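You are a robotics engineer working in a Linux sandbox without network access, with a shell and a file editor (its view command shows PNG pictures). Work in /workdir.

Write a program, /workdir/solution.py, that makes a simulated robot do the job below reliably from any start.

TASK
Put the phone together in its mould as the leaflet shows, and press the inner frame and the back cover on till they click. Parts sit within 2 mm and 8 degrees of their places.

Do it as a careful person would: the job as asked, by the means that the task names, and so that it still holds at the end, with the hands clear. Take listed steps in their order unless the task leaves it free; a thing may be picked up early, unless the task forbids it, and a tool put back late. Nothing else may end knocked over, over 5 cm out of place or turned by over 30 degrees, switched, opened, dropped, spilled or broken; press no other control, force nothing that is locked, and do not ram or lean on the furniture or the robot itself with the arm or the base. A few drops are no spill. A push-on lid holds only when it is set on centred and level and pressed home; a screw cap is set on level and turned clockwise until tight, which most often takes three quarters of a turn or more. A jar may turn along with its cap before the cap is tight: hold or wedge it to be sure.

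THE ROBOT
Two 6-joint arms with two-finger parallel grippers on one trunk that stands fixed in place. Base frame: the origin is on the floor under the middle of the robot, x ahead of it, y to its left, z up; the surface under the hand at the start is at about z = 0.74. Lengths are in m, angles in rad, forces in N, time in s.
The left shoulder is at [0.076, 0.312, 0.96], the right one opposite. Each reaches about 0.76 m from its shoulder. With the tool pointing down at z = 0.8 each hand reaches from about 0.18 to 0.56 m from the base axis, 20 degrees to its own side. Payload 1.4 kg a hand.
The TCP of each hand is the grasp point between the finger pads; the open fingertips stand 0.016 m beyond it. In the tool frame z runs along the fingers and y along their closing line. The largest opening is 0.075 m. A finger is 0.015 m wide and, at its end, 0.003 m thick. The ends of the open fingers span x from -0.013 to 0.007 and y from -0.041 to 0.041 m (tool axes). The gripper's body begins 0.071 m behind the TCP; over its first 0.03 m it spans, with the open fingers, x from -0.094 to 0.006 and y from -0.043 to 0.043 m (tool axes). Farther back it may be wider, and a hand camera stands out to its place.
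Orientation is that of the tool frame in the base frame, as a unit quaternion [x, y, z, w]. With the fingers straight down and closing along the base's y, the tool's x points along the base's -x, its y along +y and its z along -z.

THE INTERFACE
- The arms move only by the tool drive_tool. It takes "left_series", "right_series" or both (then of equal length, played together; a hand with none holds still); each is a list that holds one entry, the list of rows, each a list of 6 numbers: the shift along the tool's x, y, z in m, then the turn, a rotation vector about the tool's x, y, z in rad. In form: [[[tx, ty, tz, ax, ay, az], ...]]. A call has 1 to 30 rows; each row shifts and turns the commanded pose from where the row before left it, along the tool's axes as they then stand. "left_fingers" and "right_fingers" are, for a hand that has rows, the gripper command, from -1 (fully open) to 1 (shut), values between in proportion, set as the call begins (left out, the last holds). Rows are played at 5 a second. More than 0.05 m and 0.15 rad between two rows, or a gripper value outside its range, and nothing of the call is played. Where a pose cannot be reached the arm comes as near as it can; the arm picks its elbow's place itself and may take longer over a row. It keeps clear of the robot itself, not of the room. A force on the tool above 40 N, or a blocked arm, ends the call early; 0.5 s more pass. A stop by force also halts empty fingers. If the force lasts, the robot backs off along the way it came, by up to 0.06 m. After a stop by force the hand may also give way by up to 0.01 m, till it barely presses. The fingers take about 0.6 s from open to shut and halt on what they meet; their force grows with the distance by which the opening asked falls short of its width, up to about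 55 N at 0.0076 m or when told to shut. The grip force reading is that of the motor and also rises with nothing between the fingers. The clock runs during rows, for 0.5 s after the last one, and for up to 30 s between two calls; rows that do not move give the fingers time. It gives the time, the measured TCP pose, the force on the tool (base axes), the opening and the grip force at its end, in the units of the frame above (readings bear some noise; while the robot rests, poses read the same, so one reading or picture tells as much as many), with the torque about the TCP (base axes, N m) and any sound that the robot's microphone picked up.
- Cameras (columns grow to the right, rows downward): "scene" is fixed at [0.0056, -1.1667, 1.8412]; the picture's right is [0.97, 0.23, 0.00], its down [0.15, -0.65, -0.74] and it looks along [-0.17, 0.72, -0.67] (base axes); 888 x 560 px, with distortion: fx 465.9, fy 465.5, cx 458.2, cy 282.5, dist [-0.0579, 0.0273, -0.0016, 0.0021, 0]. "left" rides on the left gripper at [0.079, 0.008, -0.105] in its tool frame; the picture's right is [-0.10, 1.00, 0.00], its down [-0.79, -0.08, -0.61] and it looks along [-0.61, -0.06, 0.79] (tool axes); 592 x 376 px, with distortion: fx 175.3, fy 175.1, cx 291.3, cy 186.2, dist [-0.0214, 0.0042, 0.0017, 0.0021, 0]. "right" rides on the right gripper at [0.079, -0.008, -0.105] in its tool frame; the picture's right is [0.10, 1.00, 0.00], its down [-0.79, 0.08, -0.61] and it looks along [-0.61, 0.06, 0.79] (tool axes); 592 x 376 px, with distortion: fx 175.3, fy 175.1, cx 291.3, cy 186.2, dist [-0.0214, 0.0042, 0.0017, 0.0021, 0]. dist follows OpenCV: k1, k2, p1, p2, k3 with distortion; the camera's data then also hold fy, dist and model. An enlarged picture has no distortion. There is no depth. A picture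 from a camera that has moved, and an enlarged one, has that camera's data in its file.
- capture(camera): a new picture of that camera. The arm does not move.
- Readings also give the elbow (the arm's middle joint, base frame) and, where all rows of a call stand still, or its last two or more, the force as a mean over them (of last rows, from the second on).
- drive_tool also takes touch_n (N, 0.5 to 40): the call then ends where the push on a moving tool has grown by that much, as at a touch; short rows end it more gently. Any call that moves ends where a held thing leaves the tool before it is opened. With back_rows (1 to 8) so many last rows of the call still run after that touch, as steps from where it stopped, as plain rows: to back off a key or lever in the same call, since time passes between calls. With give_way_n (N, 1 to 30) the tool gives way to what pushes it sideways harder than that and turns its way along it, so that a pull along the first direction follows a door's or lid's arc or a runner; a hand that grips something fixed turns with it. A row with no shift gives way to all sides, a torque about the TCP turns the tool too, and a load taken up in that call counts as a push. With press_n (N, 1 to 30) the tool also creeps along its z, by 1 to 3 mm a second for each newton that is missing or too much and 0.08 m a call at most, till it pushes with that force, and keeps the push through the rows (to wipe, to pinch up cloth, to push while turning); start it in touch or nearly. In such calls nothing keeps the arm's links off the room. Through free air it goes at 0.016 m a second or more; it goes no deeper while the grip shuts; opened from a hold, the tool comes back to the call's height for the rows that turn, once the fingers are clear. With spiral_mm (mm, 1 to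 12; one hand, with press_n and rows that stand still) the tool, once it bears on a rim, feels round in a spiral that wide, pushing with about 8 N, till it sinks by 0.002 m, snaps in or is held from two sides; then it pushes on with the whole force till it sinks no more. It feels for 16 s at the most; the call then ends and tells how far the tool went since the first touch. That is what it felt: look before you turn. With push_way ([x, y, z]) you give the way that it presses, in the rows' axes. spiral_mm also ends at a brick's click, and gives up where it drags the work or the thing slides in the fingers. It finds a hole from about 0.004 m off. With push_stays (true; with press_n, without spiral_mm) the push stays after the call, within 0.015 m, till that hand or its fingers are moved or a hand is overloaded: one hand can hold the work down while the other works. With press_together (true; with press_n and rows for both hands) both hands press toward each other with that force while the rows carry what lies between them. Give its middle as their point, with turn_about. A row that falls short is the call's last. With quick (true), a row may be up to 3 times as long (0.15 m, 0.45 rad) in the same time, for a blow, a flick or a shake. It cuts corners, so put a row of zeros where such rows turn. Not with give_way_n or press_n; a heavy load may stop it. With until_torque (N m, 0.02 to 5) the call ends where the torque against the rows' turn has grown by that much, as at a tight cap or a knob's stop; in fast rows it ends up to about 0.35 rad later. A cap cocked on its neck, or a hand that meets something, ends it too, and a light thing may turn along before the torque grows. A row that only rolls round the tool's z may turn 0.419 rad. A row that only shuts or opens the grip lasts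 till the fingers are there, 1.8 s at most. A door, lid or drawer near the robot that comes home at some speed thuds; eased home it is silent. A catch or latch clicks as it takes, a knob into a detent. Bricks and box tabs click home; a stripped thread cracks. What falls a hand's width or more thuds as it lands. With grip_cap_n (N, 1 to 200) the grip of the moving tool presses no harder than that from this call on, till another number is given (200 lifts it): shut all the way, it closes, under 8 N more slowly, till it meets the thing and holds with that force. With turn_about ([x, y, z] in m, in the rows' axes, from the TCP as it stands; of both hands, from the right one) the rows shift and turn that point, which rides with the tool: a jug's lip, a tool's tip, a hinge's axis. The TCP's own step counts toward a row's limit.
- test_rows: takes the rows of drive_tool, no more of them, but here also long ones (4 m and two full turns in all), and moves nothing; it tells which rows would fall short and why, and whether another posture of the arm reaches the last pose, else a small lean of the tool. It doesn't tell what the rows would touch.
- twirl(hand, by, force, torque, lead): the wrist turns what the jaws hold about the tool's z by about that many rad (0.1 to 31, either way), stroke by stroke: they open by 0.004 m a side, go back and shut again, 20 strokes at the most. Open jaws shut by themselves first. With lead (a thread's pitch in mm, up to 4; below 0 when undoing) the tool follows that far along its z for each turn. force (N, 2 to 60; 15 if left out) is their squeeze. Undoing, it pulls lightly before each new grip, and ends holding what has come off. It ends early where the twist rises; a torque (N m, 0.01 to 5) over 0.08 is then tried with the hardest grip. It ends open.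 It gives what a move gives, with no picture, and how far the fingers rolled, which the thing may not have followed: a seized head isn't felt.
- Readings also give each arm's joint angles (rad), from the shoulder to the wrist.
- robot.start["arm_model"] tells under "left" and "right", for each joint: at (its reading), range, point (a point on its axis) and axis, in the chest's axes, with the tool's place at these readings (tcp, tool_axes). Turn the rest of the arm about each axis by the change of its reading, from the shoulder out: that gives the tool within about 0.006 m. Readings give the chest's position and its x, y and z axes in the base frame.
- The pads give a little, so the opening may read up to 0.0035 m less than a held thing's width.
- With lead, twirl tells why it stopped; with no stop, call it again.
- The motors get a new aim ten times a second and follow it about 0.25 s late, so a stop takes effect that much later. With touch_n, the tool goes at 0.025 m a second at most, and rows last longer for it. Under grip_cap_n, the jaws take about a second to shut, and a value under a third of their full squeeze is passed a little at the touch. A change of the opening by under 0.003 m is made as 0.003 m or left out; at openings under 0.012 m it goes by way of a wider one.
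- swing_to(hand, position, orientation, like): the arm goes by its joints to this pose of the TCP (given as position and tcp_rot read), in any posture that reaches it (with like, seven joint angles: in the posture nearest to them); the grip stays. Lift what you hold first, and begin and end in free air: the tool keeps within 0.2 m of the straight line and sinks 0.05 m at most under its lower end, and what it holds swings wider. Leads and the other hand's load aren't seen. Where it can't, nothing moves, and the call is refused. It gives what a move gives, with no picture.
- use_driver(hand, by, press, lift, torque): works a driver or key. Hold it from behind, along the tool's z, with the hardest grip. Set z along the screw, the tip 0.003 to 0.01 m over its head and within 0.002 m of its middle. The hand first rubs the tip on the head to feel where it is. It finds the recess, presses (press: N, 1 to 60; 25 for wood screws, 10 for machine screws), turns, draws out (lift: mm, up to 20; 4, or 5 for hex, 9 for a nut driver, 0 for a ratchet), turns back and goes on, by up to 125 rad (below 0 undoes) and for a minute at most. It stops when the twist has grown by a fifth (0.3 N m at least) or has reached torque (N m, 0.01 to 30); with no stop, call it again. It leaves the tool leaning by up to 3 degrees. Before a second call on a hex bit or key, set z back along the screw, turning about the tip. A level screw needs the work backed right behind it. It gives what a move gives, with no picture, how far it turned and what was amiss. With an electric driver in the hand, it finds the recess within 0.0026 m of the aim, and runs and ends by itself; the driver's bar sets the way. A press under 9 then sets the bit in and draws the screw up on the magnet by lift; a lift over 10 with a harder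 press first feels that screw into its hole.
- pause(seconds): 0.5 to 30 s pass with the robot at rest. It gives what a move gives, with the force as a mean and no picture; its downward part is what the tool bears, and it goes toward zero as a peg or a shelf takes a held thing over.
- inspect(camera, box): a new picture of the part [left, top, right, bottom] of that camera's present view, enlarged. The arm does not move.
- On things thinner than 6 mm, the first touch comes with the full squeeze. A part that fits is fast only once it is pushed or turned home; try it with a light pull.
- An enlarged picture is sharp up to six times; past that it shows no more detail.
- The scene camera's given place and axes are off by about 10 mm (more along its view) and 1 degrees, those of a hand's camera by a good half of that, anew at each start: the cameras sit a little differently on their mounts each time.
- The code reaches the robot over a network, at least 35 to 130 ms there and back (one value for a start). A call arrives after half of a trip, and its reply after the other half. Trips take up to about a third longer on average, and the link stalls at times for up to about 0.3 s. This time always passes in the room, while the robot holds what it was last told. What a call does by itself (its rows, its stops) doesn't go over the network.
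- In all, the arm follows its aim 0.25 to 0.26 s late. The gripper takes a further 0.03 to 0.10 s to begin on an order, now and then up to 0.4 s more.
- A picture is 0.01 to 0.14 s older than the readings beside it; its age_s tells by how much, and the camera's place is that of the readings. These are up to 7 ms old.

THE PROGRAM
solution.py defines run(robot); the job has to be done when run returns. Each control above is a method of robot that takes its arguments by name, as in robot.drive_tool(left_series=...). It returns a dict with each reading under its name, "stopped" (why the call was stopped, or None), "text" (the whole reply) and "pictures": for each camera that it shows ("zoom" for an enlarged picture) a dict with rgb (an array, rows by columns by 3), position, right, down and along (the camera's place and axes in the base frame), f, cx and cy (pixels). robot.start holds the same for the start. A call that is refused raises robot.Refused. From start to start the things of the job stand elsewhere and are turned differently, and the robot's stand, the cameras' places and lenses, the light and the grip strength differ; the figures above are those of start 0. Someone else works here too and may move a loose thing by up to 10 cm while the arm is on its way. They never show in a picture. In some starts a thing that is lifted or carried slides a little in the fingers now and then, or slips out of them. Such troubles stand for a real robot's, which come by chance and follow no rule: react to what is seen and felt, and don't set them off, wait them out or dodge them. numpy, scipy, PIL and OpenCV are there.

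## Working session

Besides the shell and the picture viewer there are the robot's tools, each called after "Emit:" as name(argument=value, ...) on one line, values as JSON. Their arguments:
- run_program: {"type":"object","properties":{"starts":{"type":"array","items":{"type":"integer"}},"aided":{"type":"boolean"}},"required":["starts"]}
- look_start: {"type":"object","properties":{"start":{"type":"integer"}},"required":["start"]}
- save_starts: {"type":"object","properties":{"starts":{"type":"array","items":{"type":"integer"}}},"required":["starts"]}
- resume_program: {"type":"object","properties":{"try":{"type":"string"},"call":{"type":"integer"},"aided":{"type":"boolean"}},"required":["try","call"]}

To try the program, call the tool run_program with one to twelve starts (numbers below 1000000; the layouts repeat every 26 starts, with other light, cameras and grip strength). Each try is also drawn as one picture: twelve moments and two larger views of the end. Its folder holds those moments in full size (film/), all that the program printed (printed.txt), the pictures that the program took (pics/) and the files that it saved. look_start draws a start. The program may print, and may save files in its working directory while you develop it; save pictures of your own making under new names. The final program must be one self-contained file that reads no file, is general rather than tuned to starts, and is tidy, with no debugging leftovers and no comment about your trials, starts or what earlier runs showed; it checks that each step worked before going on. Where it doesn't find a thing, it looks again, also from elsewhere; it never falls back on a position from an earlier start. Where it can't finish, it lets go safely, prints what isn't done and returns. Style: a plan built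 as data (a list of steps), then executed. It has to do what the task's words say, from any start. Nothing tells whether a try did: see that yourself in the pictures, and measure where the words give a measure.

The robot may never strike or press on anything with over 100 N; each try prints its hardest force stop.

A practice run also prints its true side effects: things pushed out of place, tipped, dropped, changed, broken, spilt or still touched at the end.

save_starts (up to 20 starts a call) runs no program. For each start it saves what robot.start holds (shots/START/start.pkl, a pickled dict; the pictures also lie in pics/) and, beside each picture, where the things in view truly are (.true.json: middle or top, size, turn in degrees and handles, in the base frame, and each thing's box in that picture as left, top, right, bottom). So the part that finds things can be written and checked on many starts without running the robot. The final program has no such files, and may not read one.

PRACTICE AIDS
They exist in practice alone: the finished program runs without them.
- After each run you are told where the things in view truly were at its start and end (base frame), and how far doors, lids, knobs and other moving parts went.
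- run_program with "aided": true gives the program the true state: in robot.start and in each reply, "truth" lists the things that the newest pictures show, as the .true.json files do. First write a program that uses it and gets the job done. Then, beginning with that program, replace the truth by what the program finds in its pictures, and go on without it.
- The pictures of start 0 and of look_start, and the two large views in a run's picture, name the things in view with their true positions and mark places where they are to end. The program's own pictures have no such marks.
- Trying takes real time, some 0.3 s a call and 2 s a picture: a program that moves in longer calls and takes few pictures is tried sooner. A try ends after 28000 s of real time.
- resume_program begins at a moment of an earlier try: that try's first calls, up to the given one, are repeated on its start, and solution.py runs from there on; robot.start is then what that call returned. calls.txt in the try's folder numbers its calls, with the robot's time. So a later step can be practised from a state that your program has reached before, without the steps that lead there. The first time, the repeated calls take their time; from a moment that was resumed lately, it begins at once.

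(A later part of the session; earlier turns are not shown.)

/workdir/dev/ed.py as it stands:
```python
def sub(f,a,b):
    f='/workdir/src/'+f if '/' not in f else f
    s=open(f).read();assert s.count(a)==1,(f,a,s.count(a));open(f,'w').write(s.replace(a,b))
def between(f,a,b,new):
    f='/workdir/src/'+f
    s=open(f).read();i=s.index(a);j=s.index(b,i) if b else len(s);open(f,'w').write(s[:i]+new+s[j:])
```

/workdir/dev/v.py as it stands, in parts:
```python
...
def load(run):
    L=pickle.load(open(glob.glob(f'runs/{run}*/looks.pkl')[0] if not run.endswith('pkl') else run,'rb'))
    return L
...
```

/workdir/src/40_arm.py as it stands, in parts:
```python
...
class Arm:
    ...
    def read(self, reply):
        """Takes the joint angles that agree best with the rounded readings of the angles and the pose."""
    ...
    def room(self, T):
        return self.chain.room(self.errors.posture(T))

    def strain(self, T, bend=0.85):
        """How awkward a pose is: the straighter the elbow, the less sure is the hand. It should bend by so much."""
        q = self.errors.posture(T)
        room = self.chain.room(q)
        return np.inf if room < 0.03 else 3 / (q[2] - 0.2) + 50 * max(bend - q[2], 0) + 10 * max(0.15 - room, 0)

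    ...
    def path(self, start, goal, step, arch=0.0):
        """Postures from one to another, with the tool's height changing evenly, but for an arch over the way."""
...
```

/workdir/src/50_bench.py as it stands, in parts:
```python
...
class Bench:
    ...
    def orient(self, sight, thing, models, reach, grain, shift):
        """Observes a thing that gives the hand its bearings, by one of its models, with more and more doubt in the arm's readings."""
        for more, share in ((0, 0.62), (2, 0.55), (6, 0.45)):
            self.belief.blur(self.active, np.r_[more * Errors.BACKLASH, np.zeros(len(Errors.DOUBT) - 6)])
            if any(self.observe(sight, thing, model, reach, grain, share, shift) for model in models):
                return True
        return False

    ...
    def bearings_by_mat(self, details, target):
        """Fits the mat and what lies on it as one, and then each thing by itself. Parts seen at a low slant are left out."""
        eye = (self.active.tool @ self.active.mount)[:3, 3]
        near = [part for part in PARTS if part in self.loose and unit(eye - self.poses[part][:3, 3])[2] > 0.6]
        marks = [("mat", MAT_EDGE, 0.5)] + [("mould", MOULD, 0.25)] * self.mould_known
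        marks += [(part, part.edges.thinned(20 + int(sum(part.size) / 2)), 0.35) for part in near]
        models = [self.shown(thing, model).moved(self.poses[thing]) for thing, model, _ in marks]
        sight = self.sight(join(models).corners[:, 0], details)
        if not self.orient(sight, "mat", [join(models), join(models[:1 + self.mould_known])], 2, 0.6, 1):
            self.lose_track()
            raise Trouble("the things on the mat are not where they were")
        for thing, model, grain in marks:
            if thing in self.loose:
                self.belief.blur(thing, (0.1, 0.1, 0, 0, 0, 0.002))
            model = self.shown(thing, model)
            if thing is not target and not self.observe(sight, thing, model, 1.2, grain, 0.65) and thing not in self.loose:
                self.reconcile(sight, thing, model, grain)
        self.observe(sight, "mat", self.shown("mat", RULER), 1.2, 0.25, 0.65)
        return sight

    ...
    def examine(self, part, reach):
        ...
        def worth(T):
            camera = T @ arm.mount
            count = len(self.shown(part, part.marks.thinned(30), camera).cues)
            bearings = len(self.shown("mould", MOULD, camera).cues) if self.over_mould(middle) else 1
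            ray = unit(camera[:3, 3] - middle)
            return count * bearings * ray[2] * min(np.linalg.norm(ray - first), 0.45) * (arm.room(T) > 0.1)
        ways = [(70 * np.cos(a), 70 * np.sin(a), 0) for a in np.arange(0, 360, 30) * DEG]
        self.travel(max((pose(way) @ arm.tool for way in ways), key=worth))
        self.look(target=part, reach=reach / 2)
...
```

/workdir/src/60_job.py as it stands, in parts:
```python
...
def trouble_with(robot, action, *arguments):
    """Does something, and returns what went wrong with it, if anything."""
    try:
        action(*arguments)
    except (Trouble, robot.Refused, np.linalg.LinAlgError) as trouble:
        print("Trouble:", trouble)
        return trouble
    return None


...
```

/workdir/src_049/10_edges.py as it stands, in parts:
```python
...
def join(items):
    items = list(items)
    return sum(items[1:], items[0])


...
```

View /workdir/runs/068_start261/series.png

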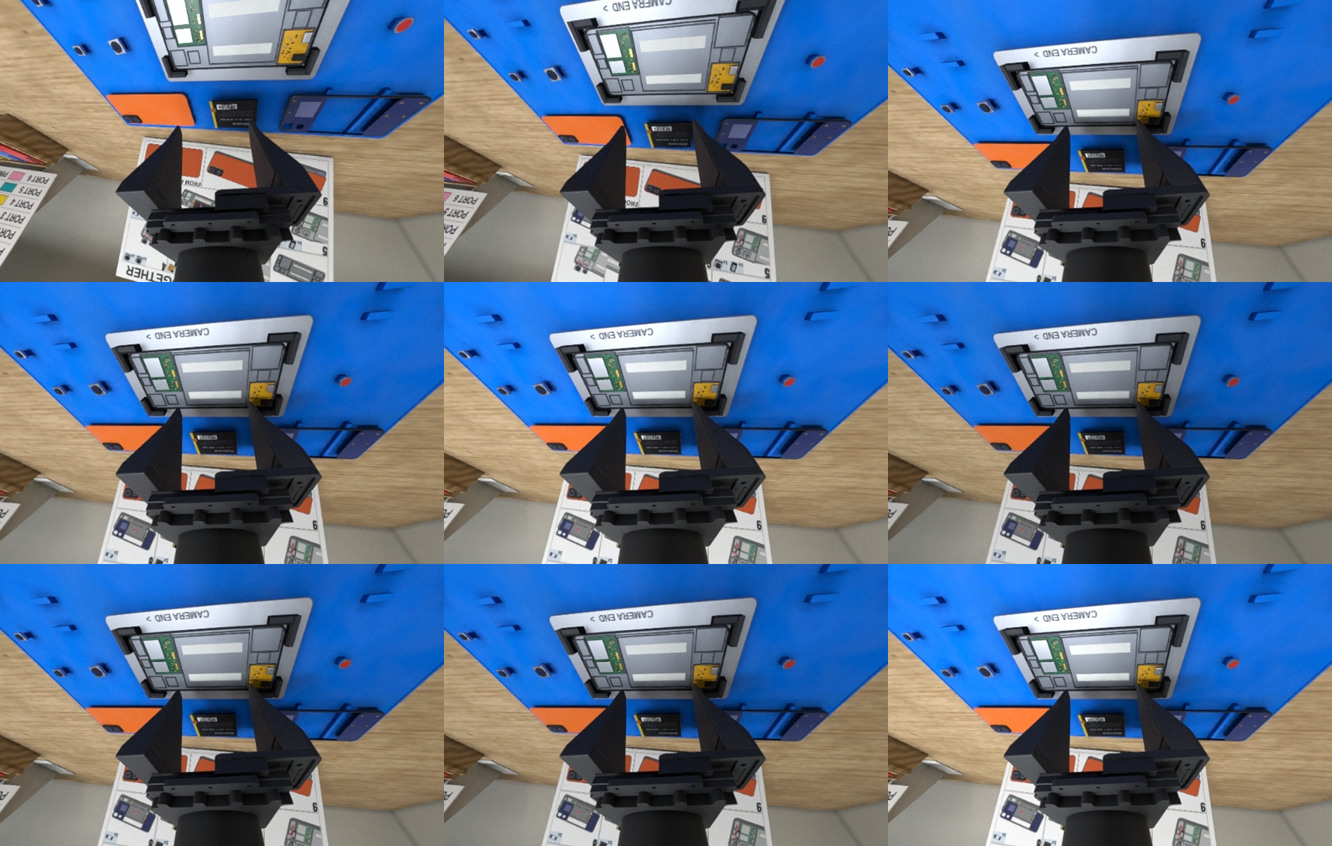

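```bash
cd /workdir; cat > dev/el.py <<'E'
import pickle,glob,re,sys,numpy as np
rows=[]
for d in sorted(sum((glob.glob(f'/workdir/runs/{p}_*') for p in sys.argv[1:]),[])):
    try: L=pickle.load(open(d+'/looks.pkl','rb'))
    except Exception: continue
    log=open(d+'/log.txt').read()
    for m in re.finditer(r'  L(\d+)([lr]) t\d+ c\d+ tip \[(.*?)\] d \[(.*?)\] (.*)',log):
        i=int(m[1]); dd=np.array(m[4].split(),float); tip=np.array(m[3].split(),float)
        prev=L[i-1]['q'][2] if i and L[i-1]['side']==L[i]['side'] else np.nan
        rows.append((d[-12:],i,L[i]['q'][2],prev,np.linalg.norm(dd),tip[2],m[5].startswith('!'),m[5][:60]))
e=np.array([r[2] for r in rows]); n=np.array([r[4] for r in rows]); f=np.array([r[6] for r in rows])
for a,b in zip((0,.45,.55,.65,.75,.85,1,1.2),(.45,.55,.65,.75,.85,1,1.2,3)):
    k=(e>=a)&(e<b)
    if k.any(): print(a,b,k.sum(),'first fit failed',f[k].sum(),'d med %.1f max %.1f'%(np.median(n[k]),n[k].max()))
for r in rows:
    if r[2]<0.6 or r[6]: print(r[0],r[1],'elbow %.2f prev %.2f d %.1f z %.0f'%r[2:6],r[7])
E
python3 dev/el.py 065 066
```

```text
0 0.45 11 first fit failed 4 d med 2.0 max 12.3
0.45 0.55 8 first fit failed 0 d med 1.7 max 7.7
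0.55 0.65 13 first fit failed 0 d med 1.8 max 4.1
0.65 0.75 17 first fit failed 0 d med 1.4 max 2.9
0.75 0.85 96 first fit failed 11 d med 1.5 max 6.8
0.85 1 556 first fit failed 41 d med 1.1 max 13.5
1 1.2 602 first fit failed 8 d med 0.8 max 7.6
1.2 3 1782 first fit failed 16 d med 0.8 max 17.0
065_start216 12 elbow 0.58 prev 1.36 d 2.0 z 23 mou 0.88/908 log 1.00/116 [44.93 -30.75 1.85 0.52 0.19 0.48]
065_start216 42 elbow 0.48 prev 1.29 d 1.1 z 22 mou 0.84/624 sma 1.00/80 [44.92 0.88 1.86 0.59 -0.32 -0.16] 
065_start216 84 elbow 0.86 prev 0.86 d 2.0 z -1 !all 0.42/257 !all 0.55/253 all 0.79/302 mat 0.94/177 mou 0.
065_start220 100 elbow 1.46 prev 1.75 d 1.3 z 20 !mou 0.62/209 mou 0.62/210 bat 1.00/99 [-7.89 -20.61 1.80 0.
065_start222 83 elbow 0.86 prev 0.86 d 0.9 z 1 !all 0.58/83 !all 0.58/83 all 0.59/85 !mat 0.09/4 !mat 0.09/
065_start222 99 elbow 0.96 prev 0.94 d 0.3 z 6 !all 0.49/121 !all 0.49/121 !all 0.49/121 !all 0.49/121 all 
065_start222 101 elbow 0.98 prev 0.98 d 0.7 z 2 !all 0.57/150 !all 0.57/150 all 0.70/157 !mat 0.61/77 !mat 0
065_start224 24 elbow 0.58 prev 1.09 d 2.0 z 20 mou 0.83/751 cha 0.80/43 [-58.95 -3.65 2.10 1.68 1.33 1.64] 
065_start224 33 elbow 0.44 prev 1.13 d 4.2 z 24 !mou 0.50/266 !mou 0.52/270 mou 0.53/274 lar 1.00/84 [63.62 
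065_start224 95 elbow 0.31 prev 0.86 d 0.0 z 37 !all 0.07/23 !all 0.09/21 !all 0.07/23 !all 0.10/24 !all 0.3
065_start224 101 elbow 0.87 prev 0.88 d 2.2 z 2 !all 0.33/76 !all 0.33/75 all 0.83/90 !mat 0.46/6 !mat 0.46/
065_start224 102 elbow 0.88 prev 0.87 d 0.9 z -1 !all 0.60/82 !all 0.60/82 all 0.59/81 !mat 0.12/5 !mat 0.12/
065_start224 106 elbow 0.87 prev 0.88 d 1.9 z 21 !all 0.48/117 !all 0.48/117 all 0.88/120 mat 0.69/18 mou 0.9
065_start224 118 elbow 0.52 prev 0.93 d 2.9 z 28 mou 0.86/307 lou 1.00/60 [-59.29 -41.07 1.51 -0.21 0.08 -0.3
065_start224 125 elbow 1.02 prev 0.98 d 0.5 z 4 !all 0.60/120 !all 0.60/120 all 0.60/119 mat 0.83/50 mou 0.8
065_start224 127 elbow 1.03 prev 1.03 d 0.4 z 1 !all 0.60/137 !all 0.60/137 all 0.65/149 !mat 0.50/66 !mat 0
065_start225 72 elbow 0.50 prev 1.27 d 0.3 z 19 mou 0.85/671 mot 0.97/62 [-58.57 -24.65 1.72 0.31 0.19 0.09]
065_start225 84 elbow 0.95 prev nan d 1.2 z 24 !all 0.59/135 all 0.78/111 !mat 0.00/0 mat 1.00/25 !mou 0.09
065_start225 126 elbow 1.02 prev 1.02 d 1.2 z -5 !mat 0.12/69 !mat 0.12/69 mat 1.00/115 mat 1.00/117 bac 1.00
065_start226 69 elbow 0.55 prev 1.25 d 2.9 z 15 mou 0.89/227 sel 0.80/61 [68.52 -23.34 2.18 1.64 -9.25 0.97]
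065_start226 94 elbow 0.92 prev 0.92 d 0.6 z -1 !all 0.58/106 !all 0.58/106 all 0.92/127 mou 0.93/119 bat 0.
065_start226 95 elbow 0.93 prev 0.92 d 1.2 z 1 !all 0.56/115 !all 0.56/115 all 0.94/130 !mat 0.83/10 !mat 0
065_start226 110 elbow 0.44 prev 1.15 d 12.3 z 11 !mou 0.51/212 !mou 0.51/211 mou 0.50/208 lou 1.00/60 [-58.98
065_start226 116 elbow 0.80 prev 0.93 d 4.4 z 17 !all 0.31/161 all 0.65/182 mat 0.93/141 mou 0.85/93 rul 1.00
065_start227 84 elbow 0.91 prev 1.77 d 4.0 z 23 !all 0.57/168 all 0.84/124 !mat 0.48/13 !mat 0.78/21 mou 0.9
065_start227 85 elbow 0.93 prev 0.91 d 0.5 z 3 !all 0.56/105 !all 0.56/105 all 0.88/115 !mat 0.92/11 !mat 0
065_start227 95 elbow 0.92 prev 1.34 d 1.3 z 45 !mou 0.59/271 mou 0.59/270 
065_start227 96 elbow 0.93 prev 0.92 d 2.4 z 42 !mou 0.56/240 mou 0.58/249 
065_start227 98 elbow 0.76 prev 1.03 d 1.8 z 31 !mou 0.58/269 mou 0.58/270 lou 1.00/60 [-59.23 -41.78 2.00 -
065_start227 107 elbow 0.94 prev 0.95 d 0.9 z -0 !all 0.53/121 !all 0.53/121 all 0.74/131 mat 0.89/50 !mou 0.
065_start227 118 elbow 0.91 prev 0.92 d 1.1 z 33 !all 0.55/87 !all 0.55/87 !all 0.54/86 !all 0.54/86 all 0.54
065_start227 119 elbow 0.85 prev 0.91 d 1.2 z 32 !all 0.59/100 !all 0.59/100 all 0.59/100 !mat 0.57/98 !mat 0
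065_start227 122 elbow 0.84 prev 0.90 d 2.3 z 35 !mat 0.59/98 !mat 0.59/98 mat 0.58/97 !mat 0.58/97 !mat 0.58
065_start227 125 elbow 0.85 prev 0.90 d 0.8 z 31 !all 0.58/98 !all 0.58/98 all 0.58/98 !mat 0.58/98 !mat 0.58
065_start227 128 elbow 0.84 prev 0.90 d 1.3 z 37 !mat 0.60/94 !mat 0.60/94 mat 0.59/97 !mat 0.59/98 !mat 0.59
065_start227 130 elbow 0.90 prev 0.93 d 1.2 z 31 !all 0.59/94 !all 0.59/94 all 0.59/94 !mat 0.59/84 !mat 0.59
065_start227 131 elbow 0.85 prev 0.90 d 2.5 z 29 !all 0.41/86 !all 0.41/86 !all 0.51/95 !all 0.51/95 all 0.57
065_start227 134 elbow 0.84 prev 0.90 d 2.4 z 36 !mat 0.58/94 !mat 0.58/94 mat 0.58/94 !mat 0.57/94 !mat 0.57
065_start227 137 elbow 0.85 prev 0.90 d 0.9 z 36 !mat 0.57/96 !mat 0.57/96 mat 0.57/96 !mat 0.57/96 !mat 0.57
065_start227 140 elbow 0.84 prev 0.90 d 0.7 z 36 !mat 0.57/96 !mat 0.57/96 mat 0.57/96 !mat 0.57/96 !mat 0.57
065_start228 12 elbow 0.52 prev 1.03 d 1.8 z 25 mou 0.76/760 log 0.99/115 [44.85 -31.17 2.20 0.14 -0.44 -0.1
065_start228 21 elbow 1.15 prev 1.16 d 0.6 z 9 !mou 0.61/534 mou 0.55/484 
065_start228 49 elbow 1.80 prev 1.79 d 1.3 z -2 !all 0.61/179 all 0.64/142 !mat 0.56/104 mat 0.90/122 mou 0.
065_start228 93 elbow 0.49 prev 1.26 d 0.7 z 24 mou 0.91/599 lou 1.00/60 [-58.97 -41.53 1.89 0.72 0.16 -0.03
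065_start228 95 elbow 0.87 prev 0.86 d 2.1 z 6 !all 0.46/89 !all 0.46/89 all 0.85/107 !mat 0.28/5 !mat 0.28
065_start228 97 elbow 0.87 prev 0.87 d 1.8 z 2 !all 0.57/86 !all 0.57/86 all 0.67/102 !mat 0.30/13 !mat 0.3
065_start228 113 elbow 0.78 prev 0.88 d 6.2 z 27 !all 0.54/148 mat 0.95/140 mat 1.00/150 rul 1.00/14 inn 1.00
065_start228 122 elbow 0.82 prev 0.82 d 1.3 z -8 !all 0.62/135 mat 1.00/118 mat 1.00/120 !inn 0.32/72 [-146.3
065_start228 146 elbow 0.44 prev 1.25 d 0.9 z 20 mou 0.82/235 bac 0.82/209 [-0.23 -19.88 8.70 -0.60 0.11 -0.8
065_start232 45 elbow 2.14 prev 1.93 d 1.3 z 21 !all 0.48/156 !all 0.50/122 !all 0.48/156 !all 0.50/122 all 
065_start232 69 elbow 1.41 prev nan d 2.2 z 18 !all 0.59/293 all 0.91/309 mat 0.99/88 mou 0.90/224 +mot 0.9
065_start232 78 elbow 1.79 prev 1.16 d 3.1 z 22 !all 0.52/163 !all 0.49/150 !all 0.51/161 !all 0.50/153 all 
065_start232 79 elbow 1.79 prev 1.79 d 0.4 z 0 !all 0.60/178 all 0.66/158 mat 0.97/128 !mou 0.30/32 !mou 0.
065_start232 88 elbow 0.90 prev nan d 1.8 z 18 !all 0.44/173 !all 0.45/180 !all 0.44/173 !all 0.47/181 !all
065_start232 99 elbow 0.92 prev 0.87 d 0.0 z 28 !mou 0.58/290 !mou 0.43/185 !mou 0.37/160 
065_start232 102 elbow 0.38 prev 0.92 d 1.1 z 28 mou 0.91/339 lou 1.00/60 [-59.67 -41.53 1.80 -0.67 -0.31 -0.
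066_start261 22 elbow 0.42 prev 1.22 d 0.0 z 22 !mou 0.05/82 !mou 0.06/82 !mou 0.06/101 
066_start261 23 elbow 1.08 prev 0.42 d 0.0 z 141 !all 0.05/40 !mat 0.11/38 !all 0.07/57 !mat 0.11/37 !all 0.1
066_start261 108 elbow 0.85 prev 0.91 d 7.1 z 24 !all 0.49/211 all 0.93/246 mat 1.00/170 mou 0.92/104 rul 1.0
066_start265 25 elbow 0.44 prev 1.26 d 1.1 z 18 mou 0.95/928 cha 0.98/53 [-59.02 -2.94 1.98 0.36 1.94 1.31] 
066_start267 30 elbow 1.38 prev 1.38 d 0.4 z 7 !mou 0.51/356 !mou 0.51/357 mou 0.65/379 
066_start267 52 elbow 1.17 prev 1.44 d 1.6 z 24 !all 0.59/159 mat 0.74/109 mat 0.76/111 -rul 1.00/22 sel 0.8
066_start270 27 elbow 1.00 prev 0.97 d 0.3 z 10 !mou 0.58/311 mou 0.56/308 
066_start270 52 elbow 0.58 prev 1.17 d 2.1 z 14 mou 0.85/643 ear 1.00/50 [67.52 -40.82 2.19 0.24 1.83 0.33] 
066_start270 61 elbow 0.42 prev 1.11 d 2.0 z 23 mou 0.84/656 sel 1.00/76 [66.82 -22.85 2.82 1.56 8.20 -0.52]
066_start270 87 elbow 0.91 prev 0.91 d 1.9 z 0 !all 0.24/94 !all 0.24/94 all 0.92/135 !mat 0.85/11 !mat 0.8
066_start270 114 elbow 1.42 prev 1.22 d 2.6 z 18 !mou 0.45/149 !mou 0.45/149 mou 0.92/163 inn 0.87/84 [0.40 -
066_start271 85 elbow 0.91 prev 1.67 d 3.9 z 26 !all 0.54/225 !all 0.61/206 !all 0.54/225 all 0.71/209 mat 1
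066_start271 99 elbow 0.43 prev 1.26 d 4.1 z 24 mou 0.71/333 lou 1.00/60 [-60.40 -41.90 1.86 -0.65 1.04 -0.2
066_start273 72 elbow 0.47 prev 1.24 d 1.6 z 25 mou 0.93/740 mot 0.91/58 [-58.66 -24.32 1.66 -0.04 -0.17 0.0
066_start273 84 elbow 0.90 prev 1.63 d 2.6 z 24 !all 0.39/206 all 0.78/176 mat 0.97/77 mou 0.77/108 bat 0.88
066_start278 84 elbow 1.83 prev 1.06 d 0.0 z 21 !all 0.39/216 !all 0.43/196 !all 0.38/217 !all 0.42/195 !all
066_start278 97 elbow 0.89 prev 1.87 d 5.3 z 26 !all 0.34/194 all 0.76/187 mat 1.00/88 mou 0.69/107 !bat 0.7
066_start278 99 elbow 0.93 prev 0.93 d 1.3 z 2 !all 0.34/98 !all 0.34/98 all 0.74/104 mou 0.94/101 bat 0.83
066_start278 100 elbow 0.94 prev 0.93 d 0.4 z 0 !all 0.53/97 !all 0.53/97 all 0.88/107 mou 0.95/105 bat 0.85
066_start278 101 elbow 0.94 prev 0.94 d 1.1 z 1 !all 0.34/96 !all 0.34/96 all 0.73/109 !mat 0.10/4 !mat 0.28
066_start278 131 elbow 0.92 prev 0.92 d 0.5 z 2 !all 0.55/84 !all 0.55/84 all 0.56/86 !mat 0.57/87 !mat 0.58
066_start278 136 elbow 0.57 prev 0.86 d 1.6 z 6 mou 0.67/56 bac 0.93/158 [0.03 -22.22 8.95 -0.82 -0.04 -1.56
066_start279 133 elbow 0.89 prev 0.88 d 1.7 z 44 !mou 0.62/280 mou 0.61/276 
066_start279 143 elbow 0.97 prev 0.96 d 0.6 z -0 !all 0.49/112 !all 0.49/112 all 0.82/125 mat 1.00/52 mou 0.7
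066_start279 144 elbow 0.97 prev 0.97 d 0.9 z -1 !all 0.35/117 !all 0.35/117 !all 0.43/125 !all 0.43/125 all 
066_start279 163 elbow 0.52 prev 0.93 d 2.7 z 21 mou 0.71/171 bac 0.76/152 [0.14 -19.91 8.83 -0.51 -0.12 0.20
066_start281 20 elbow 0.46 prev 1.21 d 7.7 z 30 mou 0.95/881 cha 0.96/52 [-58.99 -3.27 1.93 0.13 1.82 1.64] 
066_start281 42 elbow 1.89 prev 1.89 d 0.8 z -1 !all 0.61/195 !all 0.56/150 all 0.61/194 !mat 0.39/94 !mat 0
066_start281 81 elbow 0.93 prev 1.03 d 4.2 z 19 !all 0.31/183 !all 0.51/176 !all 0.51/197 !all 0.51/176 all 
066_start281 82 elbow 0.97 prev 0.93 d 1.5 z 4 !all 0.36/94 !all 0.36/94 all 0.85/105 mou 0.85/99 bat 0.85/
066_start281 83 elbow 0.97 prev 0.97 d 0.6 z -0 !all 0.42/98 !all 0.42/98 all 0.78/104 mou 0.78/97 bat 0.86/
066_start281 93 elbow 1.23 prev 1.05 d 0.9 z 30 !mou 0.60/220 mou 0.61/221 lou 1.00/60 [-59.24 -42.37 1.64 -
066_start281 100 elbow 0.88 prev 0.93 d 3.5 z 23 !all 0.58/225 all 0.73/177 mat 0.98/152 mou 0.94/91 rul 1.00
066_start281 122 elbow 1.51 prev 1.51 d 0.4 z 7 !mou 0.56/242 mou 0.56/242 inn 0.99/139 [0.20 -20.22 5.60 -0
066_start281 139 elbow 0.89 prev 0.93 d 4.2 z 20 !all 0.57/208 all 0.85/199 mat 0.97/146 mou 0.83/78 rul 1.00
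066_start282 80 elbow 1.86 prev 0.77 d 1.3 z 21 !all 0.46/226 !all 0.42/202 !all 0.46/227 !all 0.43/203 all 
066_start282 81 elbow 1.87 prev 1.86 d 0.0 z 1 !all 0.41/172 !all 0.33/141 !all 0.41/171 !all 0.32/140 !all
066_start282 115 elbow 1.12 prev 1.11 d 0.6 z 10 !mou 0.61/166 mou 0.61/166 
066_start285 45 elbow 0.42 prev 1.24 d 2.3 z 18 mou 0.89/614 sma 1.00/80 [44.64 1.26 2.11 1.03 -0.36 -0.21] 
066_start285 47 elbow 2.13 prev 2.12 d 0.4 z -0 !all 0.44/149 !all 0.49/115 !all 0.47/152 !all 0.49/115 all 
066_start285 48 elbow 2.14 prev 2.13 d 0.9 z -3 !all 0.49/153 !all 0.27/95 !all 0.50/157 !all 0.42/108 all 0
066_start285 87 elbow 0.90 prev nan d 2.2 z 19 !all 0.53/237 all 0.80/207 mat 0.87/92 mou 0.85/115 bat 0.93
066_start285 131 elbow 0.97 prev nan d 1.5 z 146 !all 0.49/392 !all 0.49/392 !all 0.45/358 !all 0.45/358 all 
066_start285 134 elbow 0.40 prev 0.92 d 3.4 z 23 all 0.74/227 mat 1.00/184 !mou 0.22/44 !mou 0.69/55 bac 0.98
```

```bash
cd /workdir; rm -rf src_066; cp -r src src_066; python3 - <<'E'
import sys; sys.path.insert(0,'dev')
from ed import *
sub('50_bench.py','''            return count * bearings * ray[2] * min(np.linalg.norm(ray - first), 0.45) * (arm.room(T) > 0.1)
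        ways = [(70 * np.cos(a), 70 * np.sin(a), 0) for a in np.arange(0, 360, 30) * DEG]
''','''            return (count * bearings + 1) * ray[2] * min(np.linalg.norm(ray - first), 0.45) / max(arm.strain(T), 5) ** 3
        ways = [(70 * np.cos(a), 70 * np.sin(a), 0) for a in np.arange(0, 360, 15) * DEG]
''')
sub('50_bench.py','''        if not self.orient(sight, "mat", [join(models), join(models[:1 + self.mould_known])], 2, 0.6, 1):
''','''        fixed = models[:1 + self.mould_known]
        if not any(self.orient(sight, "mat", choice, 2, 0.6, 1) for choice in ([join(models), join(fixed)], fixed[::-1])):
''')
sub('60_job.py','except (Trouble, robot.Refused, np.linalg.LinAlgError) as trouble:','except (Trouble, robot.Refused, ValueError) as trouble:')
E
grep -n "\.room(" src/*.py; cat dev/ls.py; python3 dev/build.py
```

```text
src/40_arm.py:54:        return self.chain.room(self.errors.posture(T))
src/40_arm.py:59:        room = self.chain.room(q)
src/40_arm.py:68:        return next((S for S in leaning if self.room(S) > 0), T)
src/40_arm.py:118:        if self.chain.room(q) < -0.1:
"""load a saved state offline: from ls import *; b=state('065_start227',542)"""
import glob,pickle,sys,time,os,io
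os.chdir('/workdir')
import numpy as np
import __main__ as M
exec(compile(''.join(open(f).read() for f in sorted(glob.glob('/workdir/src/*.py')) if int(f.split('/')[-1][:2])<90),'src','exec'),globals())
np.set_printoptions(precision=2,suppress=True,linewidth=220)
D6=np.array([1,1,1,1/DEG,1/DEG,1/DEG])
BY={p.name:p for p in PARTS}
def state(run,call):
    class L(pickle.Unpickler):
        def persistent_load(s,x):
            return None if x=='robot' else BY[x[5:]] if x.startswith('part:') else globals()[x[6:]]
    return L(open(glob.glob(f'/workdir/runs/{run}*/state_{call}.pkl')[0],'rb')).load()
98129
```

```bash
cd /workdir; grep -n "STATE\|TROUBLE" runs/066_start278/log.txt runs/066_start282/log.txt | grep -i "loud\|TROUBLE"; cat exp/cont.py; grep -n "L8[0-1][lr]" runs/066_start282/log.txt | cut -c1-330
```

```text
runs/066_start278/log.txt:226:STATE loudspeaker 417
runs/066_start278/log.txt:228:TROUBLE the things on the mat are not where they were c 421
runs/066_start278/log.txt:238:STATE loudspeaker 440
runs/066_start282/log.txt:215:STATE loudspeaker 398
runs/066_start282/log.txt:219:TROUBLE the things on the mat are not where they were c 407
runs/066_start282/log.txt:230:STATE loudspeaker 429
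LAST = {}


def truth(robot, tag, camera="left"):
    out = []
    for t in robot.capture(camera=camera).get("truth", []):
        if "leaflet" not in t["name"]:
            key = (t["tilt"], str(t["foot_top_z"]))
            if LAST.get(t["name"], key) != key:
                out.append(f'{t["name"][-11:]} {t["centre"]} {t["yaw"]} tilt {t["tilt"]} {t["foot_top_z"]};')
            LAST[t["name"]] = key
    note("TRUTH", tag, "c", CALLS[0], *out)


for name in ("pick", "place", "nudge", "press", "take_off"):
    @around(Hands, name)
    def _(call, self, *a, name=name):
        try:
            call()
        finally:
            truth(self.robot, "after " + name, self.active.side if self.active else "scene")
for step in FILLING + CLOSING + REOPENING:
    step.action = getattr(Hands, step.action.__name__)


def EXPERIMENT(hands):
    truth(hands.robot, "scene", "scene")
    plan = [s for s in FILLING if s.arguments[0] not in hands.fitted]
    plan = plan + CLOSING if plan else CLOSING
    left = execute(hands.robot, hands, plan)
    trouble_with(hands.robot, hands.park)
    print("left", [s.text for s in left])
217:  L80l t620 c402 tip [-185.4  -72.6   21. ] d [ 1.   0.8 -0.3] !all 0.46/226 !all 0.42/202 !all 0.46/227 !all 0.43/203 all 0.48/230 !mat 0.49/100 !mat 0.55/106 !mou 0.38/107 !mou 0.78/123 !rul 0.09/3 !lou 0.54/65 [-200.02 -74.89 -3.24 -0.01 -0.01 6.12] lou 0.71/82 [-199.99 -74.61 -3.20 0.00 0.00 6.85] 
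220:  L81l t628 c407 tip [-186.9  -72.7    1.1] d [0. 0. 0.] !all 0.41/172 !all 0.33/141 !all 0.41/171 !all 0.32/140 !all 0.42/173 !all 0.37/144 
```

Emit:
run_program(starts=[321,326,327,328,332,318,330,331,315,324,335,313])

```text
start 321: the program ran to its end; ended at 1096 s after 697 calls; force stops 0; side effects: none; picture: runs/069_start321/film.png
truly, at the start (base frame, m): green logic board middle [0.438, -0.165, 0.752], turned -87.0 degrees; yellow charging board middle [0.438, 0.125, 0.752], turned -94.0 degrees; large rear camera middle [0.498, -0.155, 0.753], turned -84.0 degrees; small rear camera middle [0.498, -0.215, 0.753], turned -92.0 degrees; earpiece middle [0.413, -0.22, 0.752], turned -94.0 degrees; loudspeaker middle [0.438, 0.185, 0.752], turned -84.0 degrees; slim battery middle [0.601, -0.015, 0.752], turned -87.0 degrees; dark blue inner frame middle [0.598, 0.133, 0.752], turned -90.0 degrees; orange back cover middle [0.598, -0.163, 0.752], turned -90.0 degrees; stripped phone chassis middle [0.493, -0.015, 0.755], turned -90.0 degrees; aluminium phone mould middle [0.493, -0.015, 0.753], turned -90.0 degrees; blue parts mat middle [0.513, -0.015, 0.745], turned -90.0 degrees
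truly, at the end (base frame, m): green logic board middle [0.481, -0.06, 0.757], turned -90.0 degrees; yellow charging board middle [0.508, 0.044, 0.758], turned -90.0 degrees; large rear camera middle [0.513, -0.078, 0.758], turned -90.0 degrees; small rear camera middle [0.513, -0.06, 0.758], turned -90.0 degrees; earpiece middle [0.471, -0.083, 0.757], turned -90.0 degrees; loudspeaker middle [0.47, 0.044, 0.758], turned -90.0 degrees; slim battery middle [0.492, -0.007, 0.758], turned -90.0 degrees; dark blue inner frame middle [0.492, -0.015, 0.759], turned -89.0 degrees; orange back cover middle [0.492, -0.015, 0.763], turned -90.0 degrees
The phone is put together.

start 326: the program ran to its end; ended at 1011 s after 644 calls; force stops 0; side effects: none; picture: runs/069_start326/film.png
truly, at the start (base frame, m): green logic board middle [0.438, -0.165, 0.752], turned -87.0 degrees; yellow charging board middle [0.438, 0.125, 0.752], turned -94.0 degrees; large rear camera middle [0.498, -0.155, 0.753], turned -84.0 degrees; small rear camera middle [0.498, -0.215, 0.753], turned -92.0 degrees; earpiece middle [0.413, -0.22, 0.752], turned -94.0 degrees; loudspeaker middle [0.438, 0.185, 0.752], turned -84.0 degrees; slim battery middle [0.601, -0.015, 0.752], turned -87.0 degrees; dark blue inner frame middle [0.598, 0.133, 0.752], turned -90.0 degrees; orange back cover middle [0.598, -0.163, 0.752], turned -90.0 degrees; stripped phone chassis middle [0.493, -0.015, 0.755], turned -90.0 degrees; aluminium phone mould middle [0.493, -0.015, 0.753], turned -90.0 degrees; blue parts mat middle [0.513, -0.015, 0.745], turned -90.0 degrees
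truly, at the end (base frame, m): green logic board middle [0.481, -0.06, 0.757], turned -90.0 degrees; yellow charging board middle [0.51, 0.044, 0.758], turned -91.0 degrees; large rear camera middle [0.513, -0.079, 0.758], turned -90.0 degrees; small rear camera middle [0.513, -0.06, 0.758], turned -90.0 degrees; earpiece middle [0.471, -0.082, 0.757], turned -90.0 degrees; loudspeaker middle [0.471, 0.044, 0.758], turned -91.0 degrees; slim battery middle [0.493, -0.007, 0.758], turned -90.0 degrees; dark blue inner frame middle [0.493, -0.015, 0.759], turned -90.0 degrees; orange back cover middle [0.493, -0.015, 0.763], turned -90.0 degrees
The phone is put together.

start 327: the program ran to its end; ended at 1216 s after 731 calls; force stops 0; side effects: none; picture: runs/069_start327/film.png
truly, at the start (base frame, m): green logic board middle [0.438, -0.115, 0.752], turned -87.0 degrees; yellow charging board middle [0.438, 0.175, 0.752], turned -94.0 degrees; large rear camera middle [0.498, -0.105, 0.753], turned -84.0 degrees; earpiece middle [0.413, -0.17, 0.752], turned -94.0 degrees; loudspeaker middle [0.438, 0.235, 0.752], turned -84.0 degrees; slim battery middle [0.601, 0.035, 0.752], turned -87.0 degrees; dark blue inner frame middle [0.598, 0.183, 0.752], turned -90.0 degrees; orange back cover middle [0.598, -0.113, 0.752], turned -90.0 degrees; stripped phone chassis middle [0.493, 0.035, 0.755], turned -90.0 degrees; aluminium phone mould middle [0.493, 0.035, 0.753], turned -90.0 degrees; blue parts mat middle [0.513, 0.035, 0.745], turned -90.0 degrees
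truly, at the end (base frame, m): green logic board middle [0.482, -0.01, 0.757], turned -90.0 degrees; yellow charging board middle [0.509, 0.094, 0.758], turned -90.0 degrees; large rear camera middle [0.514, -0.029, 0.758], turned -90.0 degrees; earpiece middle [0.472, -0.032, 0.757], turned -90.0 degrees; loudspeaker middle [0.471, 0.094, 0.758], turned -89.0 degrees; slim battery middle [0.493, 0.043, 0.758], turned -90.0 degrees; dark blue inner frame middle [0.492, 0.035, 0.759], turned -90.0 degrees; orange back cover middle [0.492, 0.035, 0.763], turned -90.0 degrees
Trouble: the left arm was stopped: stopped in row 1 (left hand): the held thing left the tool; the commanded pose is now the measured one
The phone is put together.

start 328: the program ran to its end; ended at 1098 s after 668 calls; force stops 0; side effects: none; picture: runs/069_start328/film.png
truly, at the start (base frame, m): green logic board middle [0.438, -0.165, 0.752], turned -87.0 degrees; yellow charging board middle [0.438, 0.125, 0.752], turned -94.0 degrees; large rear camera middle [0.498, -0.155, 0.753], turned -84.0 degrees; small rear camera middle [0.498, -0.215, 0.753], turned -92.0 degrees; earpiece middle [0.413, -0.22, 0.752], turned -94.0 degrees; loudspeaker middle [0.438, 0.185, 0.752], turned -84.0 degrees; slim battery middle [0.601, -0.015, 0.752], turned -87.0 degrees; dark blue inner frame middle [0.598, 0.133, 0.752], turned -90.0 degrees; orange back cover middle [0.598, -0.163, 0.752], turned -90.0 degrees; stripped phone chassis middle [0.493, -0.015, 0.755], turned -90.0 degrees; aluminium phone mould middle [0.493, -0.015, 0.753], turned -90.0 degrees; blue parts mat middle [0.513, -0.015, 0.745], turned -90.0 degrees
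truly, at the end (base frame, m): green logic board middle [0.481, -0.06, 0.757], turned -90.0 degrees; yellow charging board middle [0.509, 0.044, 0.758], turned -90.0 degrees; large rear camera middle [0.513, -0.079, 0.758], turned -90.0 degrees; earpiece middle [0.472, -0.083, 0.757], turned -90.0 degrees; loudspeaker middle [0.471, 0.043, 0.758], turned -90.0 degrees; slim battery middle [0.493, -0.007, 0.758], turned -90.0 degrees; dark blue inner frame middle [0.493, -0.015, 0.759], turned -90.0 degrees; orange back cover middle [0.493, -0.015, 0.763], turned -90.0 degrees
The phone is put together.

start 332: the program ran to its end; ended at 996 s after 641 calls; force stops 0; side effects: none; picture: runs/069_start332/film.png
truly, at the start (base frame, m): green logic board middle [0.438, -0.115, 0.752], turned -87.0 degrees; yellow charging board middle [0.438, 0.175, 0.752], turned -94.0 degrees; large rear camera middle [0.498, -0.105, 0.753], turned -84.0 degrees; earpiece middle [0.413, -0.17, 0.752], turned -94.0 degrees; loudspeaker middle [0.438, 0.235, 0.752], turned -84.0 degrees; slim battery middle [0.601, 0.035, 0.752], turned -87.0 degrees; dark blue inner frame middle [0.598, 0.183, 0.752], turned -90.0 degrees; orange back cover middle [0.598, -0.113, 0.752], turned -90.0 degrees
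truly, at the end (base frame, m): green logic board middle [0.481, -0.01, 0.757], turned -90.0 degrees; yellow charging board middle [0.509, 0.094, 0.758], turned -90.0 degrees; large rear camera middle [0.514, -0.028, 0.758], turned -90.0 degrees; loudspeaker middle [0.471, 0.094, 0.758], turned -90.0 degrees; slim battery middle [0.489, 0.043, 0.759], turned -90.0 degrees; dark blue inner frame middle [0.493, 0.035, 0.759], turned -90.0 degrees; orange back cover middle [0.493, 0.035, 0.763], turned -90.0 degrees
The phone is put together.

start 318: the program ran to its end; ended at 1223 s after 750 calls; force stops 0; side effects: none; picture: runs/069_start318/film.png
truly, at the start (base frame, m): green logic board middle [0.438, -0.065, 0.752], turned -87.0 degrees; yellow charging board middle [0.438, 0.225, 0.752], turned -94.0 degrees; large rear camera middle [0.498, -0.055, 0.753], turned -84.0 degrees; small rear camera middle [0.498, -0.115, 0.753], turned -92.0 degrees; earpiece middle [0.413, -0.12, 0.752], turned -94.0 degrees; loudspeaker middle [0.438, 0.285, 0.752], turned -84.0 degrees; slim battery middle [0.601, 0.085, 0.752], turned -87.0 degrees; dark blue inner frame middle [0.598, 0.233, 0.752], turned -90.0 degrees; orange back cover middle [0.598, -0.063, 0.752], turned -90.0 degrees; stripped phone chassis middle [0.493, 0.085, 0.755], turned -90.0 degrees; aluminium phone mould middle [0.493, 0.085, 0.753], turned -90.0 degrees; blue parts mat middle [0.513, 0.085, 0.745], turned -90.0 degrees
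truly, at the end (base frame, m): green logic board middle [0.481, 0.04, 0.757], turned -91.0 degrees; yellow charging board middle [0.509, 0.143, 0.758], turned -91.0 degrees; large rear camera middle [0.512, 0.021, 0.758], turned -91.0 degrees; small rear camera middle [0.513, 0.04, 0.758], turned -91.0 degrees; earpiece middle [0.471, 0.017, 0.757], turned -91.0 degrees; loudspeaker middle [0.471, 0.144, 0.758], turned -91.0 degrees; slim battery middle [0.492, 0.093, 0.758], turned -91.0 degrees; dark blue inner frame middle [0.492, 0.085, 0.759], turned -90.0 degrees; orange back cover middle [0.492, 0.085, 0.763], turned -91.0 degrees
Trouble: the fingers have a poor hold on the logic board
Trouble: the small camera is not where it was
Trouble: the left arm was stopped: stopped in row 2 (left hand): the held thing left the tool; the commanded pose is now the measured one
The phone is put together.

start 330: the program ran to its end; ended at 1279 s after 797 calls; force stops 0; side effects: none; picture: runs/069_start330/film.png
truly, at the start (base frame, m): green logic board middle [0.438, -0.015, 0.752], turned -87.0 degrees; yellow charging board middle [0.438, 0.275, 0.752], turned -94.0 degrees; large rear camera middle [0.498, -0.005, 0.753], turned -84.0 degrees; earpiece middle [0.413, -0.07, 0.752], turned -94.0 degrees; loudspeaker middle [0.438, 0.335, 0.752], turned -84.0 degrees; slim battery middle [0.601, 0.135, 0.752], turned -87.0 degrees; dark blue inner frame middle [0.598, 0.283, 0.752], turned -90.0 degrees; orange back cover middle [0.598, -0.013, 0.752], turned -90.0 degrees
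truly, at the end (base frame, m): green logic board middle [0.479, 0.09, 0.757], turned -90.0 degrees; yellow charging board middle [0.508, 0.194, 0.758], turned -91.0 degrees; large rear camera middle [0.511, 0.071, 0.758], turned -91.0 degrees; earpiece middle [0.469, 0.068, 0.757], turned -91.0 degrees; dark blue inner frame middle [0.491, 0.135, 0.759], turned -91.0 degrees; orange back cover middle [0.491, 0.135, 0.763], turned -91.0 degrees; stripped phone chassis middle [0.491, 0.135, 0.755], turned -91.0 degrees; aluminium phone mould middle [0.491, 0.135, 0.753], turned -91.0 degrees
Trouble: the fingers did not shut on the back cover
The phone is put together.

start 331: the program ran to its end; ended at 1067 s after 687 calls; force stops 0; side effects: none; picture: runs/069_start331/film.png
truly, at the start (base frame, m): green logic board middle [0.438, -0.015, 0.752], turned -87.0 degrees; yellow charging board middle [0.438, 0.275, 0.752], turned -94.0 degrees; large rear camera middle [0.498, -0.005, 0.753], turned -84.0 degrees; small rear camera middle [0.498, -0.065, 0.753], turned -92.0 degrees; earpiece middle [0.413, -0.07, 0.752], turned -94.0 degrees; loudspeaker middle [0.438, 0.335, 0.752], turned -84.0 degrees; slim battery middle [0.601, 0.135, 0.752], turned -87.0 degrees; dark blue inner frame middle [0.598, 0.283, 0.752], turned -90.0 degrees; orange back cover middle [0.598, -0.013, 0.752], turned -90.0 degrees; stripped phone chassis middle [0.493, 0.135, 0.755], turned -90.0 degrees; aluminium phone mould middle [0.493, 0.135, 0.753], turned -90.0 degrees; blue parts mat middle [0.513, 0.135, 0.745], turned -90.0 degrees
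truly, at the end (base frame, m): green logic board middle [0.482, 0.09, 0.757], turned -90.0 degrees; yellow charging board middle [0.509, 0.194, 0.758], turned -90.0 degrees; large rear camera middle [0.514, 0.071, 0.758], turned -90.0 degrees; small rear camera middle [0.514, 0.09, 0.758], turned -90.0 degrees; earpiece middle [0.472, 0.067, 0.757], turned -90.0 degrees; loudspeaker middle [0.471, 0.193, 0.758], turned -90.0 degrees; slim battery middle [0.492, 0.143, 0.758], turned -90.0 degrees; dark blue inner frame middle [0.493, 0.135, 0.759], turned -90.0 degrees; orange back cover middle [0.493, 0.135, 0.763], turned -90.0 degrees; stripped phone chassis middle [0.493, 0.135, 0.755], turned -90.0 degrees
The phone is put together.

start 315: the program ran to its end; ended at 885 s after 622 calls; force stops 0; side effects: none; picture: runs/069_start315/film.png
truly, at the start (base frame, m): green logic board middle [0.497, 0.193, 0.752], turned -42.0 degrees; yellow charging board middle [0.292, 0.398, 0.752], turned -49.0 degrees; loudspeaker middle [0.25, 0.441, 0.752], turned -39.0 degrees; vibration motor middle [0.334, 0.441, 0.752], turned -47.0 degrees; slim battery middle [0.506, 0.414, 0.752], turned -42.0 degrees; dark blue inner frame middle [0.4, 0.517, 0.752], turned -45.0 degrees; orange back cover middle [0.609, 0.308, 0.752], turned -45.0 degrees; stripped phone chassis middle [0.43, 0.338, 0.755], turned -45.0 degrees; aluminium phone mould middle [0.43, 0.338, 0.753], turned -45.0 degrees; blue parts mat middle [0.444, 0.352, 0.745], turned -45.0 degrees
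truly, at the end (base frame, m): yellow charging board middle [0.399, 0.391, 0.758], turned -44.0 degrees; loudspeaker middle [0.373, 0.364, 0.758], turned -45.0 degrees; vibration motor middle [0.384, 0.376, 0.757], turned -52.0 degrees; slim battery middle [0.424, 0.344, 0.758], turned -45.0 degrees; dark blue inner frame middle [0.429, 0.338, 0.759], turned -45.0 degrees; orange back cover middle [0.429, 0.338, 0.763], turned -45.0 degrees; stripped phone chassis middle [0.429, 0.338, 0.755], turned -45.0 degrees; aluminium phone mould middle [0.43, 0.338, 0.753], turned -45.0 degrees; blue parts mat middle [0.444, 0.352, 0.745], turned -45.0 degrees
The phone is put together.

start 324: the program ran to its end; ended at 963 s after 629 calls; force stops 0; side effects: none; picture: runs/069_start324/film.png
truly, at the start (base frame, m): green logic board middle [0.497, 0.193, 0.752], turned -42.0 degrees; yellow charging board middle [0.292, 0.398, 0.752], turned -49.0 degrees; large rear camera middle [0.532, 0.243, 0.753], turned -39.0 degrees; loudspeaker middle [0.25, 0.441, 0.752], turned -39.0 degrees; vibration motor middle [0.334, 0.441, 0.752], turned -47.0 degrees; slim battery middle [0.506, 0.414, 0.752], turned -42.0 degrees; dark blue inner frame middle [0.4, 0.517, 0.752], turned -45.0 degrees; orange back cover middle [0.609, 0.308, 0.752], turned -45.0 degrees; stripped phone chassis middle [0.43, 0.338, 0.755], turned -45.0 degrees; aluminium phone mould middle [0.43, 0.338, 0.753], turned -45.0 degrees; blue parts mat middle [0.444, 0.352, 0.745], turned -45.0 degrees
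truly, at the end (base frame, m): green logic board middle [0.455, 0.298, 0.757], turned -45.0 degrees; yellow charging board middle [0.4, 0.391, 0.758], turned -45.0 degrees; large rear camera middle [0.49, 0.308, 0.758], turned -45.0 degrees; loudspeaker middle [0.373, 0.365, 0.758], turned -45.0 degrees; slim battery middle [0.425, 0.343, 0.758], turned -45.0 degrees; dark blue inner frame middle [0.43, 0.338, 0.759], turned -45.0 degrees; orange back cover middle [0.43, 0.338, 0.763], turned -45.0 degrees; stripped phone chassis middle [0.43, 0.338, 0.755], turned -45.0 degrees; aluminium phone mould middle [0.43, 0.338, 0.753], turned -45.0 degrees; blue parts mat middle [0.444, 0.352, 0.745], turned -45.0 degrees
The phone is put together.

start 335: the program ran to its end; ended at 597 s after 534 calls; force stops 0; side effects: none; picture: runs/069_start335/film.png
truly, at the start (base frame, m): green logic board middle [0.497, 0.193, 0.752], turned -42.0 degrees; yellow charging board middle [0.292, 0.398, 0.752], turned -49.0 degrees; large rear camera middle [0.532, 0.243, 0.753], turned -39.0 degrees; loudspeaker middle [0.25, 0.441, 0.752], turned -39.0 degrees; vibration motor middle [0.334, 0.441, 0.752], turned -47.0 degrees; slim battery middle [0.506, 0.414, 0.752], turned -42.0 degrees; dark blue inner frame middle [0.4, 0.517, 0.752], turned -45.0 degrees; orange back cover middle [0.609, 0.308, 0.752], turned -45.0 degrees; stripped phone chassis middle [0.43, 0.338, 0.755], turned -45.0 degrees; aluminium phone mould middle [0.43, 0.338, 0.753], turned -45.0 degrees; blue parts mat middle [0.444, 0.352, 0.745], turned -45.0 degrees
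truly, at the end (base frame, m): green logic board middle [0.512, 0.181, 0.749], turned 139.0 degrees; yellow charging board middle [0.292, 0.398, 0.752], turned -49.0 degrees; large rear camera middle [0.532, 0.243, 0.753], turned -39.0 degrees; loudspeaker middle [0.25, 0.441, 0.752], turned -39.0 degrees; vibration motor middle [0.334, 0.441, 0.752], turned -47.0 degrees; slim battery middle [0.506, 0.414, 0.752], turned -42.0 degrees; dark blue inner frame middle [0.4, 0.517, 0.752], turned -45.0 degrees; orange back cover middle [0.609, 0.308, 0.752], turned -45.0 degrees; stripped phone chassis middle [0.43, 0.338, 0.755], turned -45.0 degrees; aluminium phone mould middle [0.43, 0.338, 0.753], turned -45.0 degrees; blue parts mat middle [0.444, 0.352, 0.745], turned -45.0 degrees
Trouble: the left arm was stopped: stopped in row 1 (left hand): the held thing left the tool; the commanded pose is now the measured one
Trouble: the logic board was not found
Trouble: the logic board was not found
Trouble: the logic board was not found
Trouble: the logic board was not found
Trouble: the logic board was not found
Trouble: the logic board was not found
Trouble: the logic board was not found
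Trouble: the logic board was not found
Not done: lay the logic board in; lay the charging board in; lay the large camera in; lay the small camera in; lay the earpiece in; lay the selfie camera in; lay the motor in; lay the loudspeaker in; lay the battery in; check the parts at the camera end; check the other parts; nudge the loudspeaker clear of the frame's corner; lay the inner frame on; press the inner frame on; lay the back cover on; press the back cover on; take the hands away

start 313: the program ran to its end; ended at 973 s after 651 calls; force stops 0; side effects: none; picture: runs/069_start313/film.png
truly, at the start (base frame, m): green logic board middle [0.388, -0.115, 0.752], turned -87.0 degrees; yellow charging board middle [0.388, 0.175, 0.752], turned -94.0 degrees; large rear camera middle [0.448, -0.105, 0.753], turned -84.0 degrees; small rear camera middle [0.448, -0.165, 0.753], turned -92.0 degrees; earpiece middle [0.363, -0.17, 0.752], turned -94.0 degrees; loudspeaker middle [0.388, 0.235, 0.752], turned -84.0 degrees; slim battery middle [0.551, 0.035, 0.752], turned -87.0 degrees; dark blue inner frame middle [0.548, 0.183, 0.752], turned -90.0 degrees; orange back cover middle [0.548, -0.113, 0.752], turned -90.0 degrees; stripped phone chassis middle [0.443, 0.035, 0.755], turned -90.0 degrees; aluminium phone mould middle [0.443, 0.035, 0.753], turned -90.0 degrees; blue parts mat middle [0.463, 0.035, 0.745], turned -90.0 degrees; phone leaflet middle [0.742, 0.018, 0.873], turned -94.0 degrees
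truly, at the end (base frame, m): green logic board middle [0.432, -0.01, 0.757], turned -90.0 degrees; yellow charging board middle [0.46, 0.094, 0.758], turned -90.0 degrees; large rear camera middle [0.464, -0.029, 0.758], turned -90.0 degrees; small rear camera middle [0.464, -0.01, 0.758], turned -90.0 degrees; earpiece middle [0.422, -0.033, 0.757], turned -90.0 degrees; loudspeaker middle [0.422, 0.093, 0.758], turned -90.0 degrees; slim battery middle [0.443, 0.043, 0.758], turned -90.0 degrees; dark blue inner frame middle [0.443, 0.035, 0.759], turned -90.0 degrees; orange back cover middle [0.443, 0.035, 0.763], turned -90.0 degrees
Trouble: the fingers have a poor hold on the back cover
The phone is put together.
```

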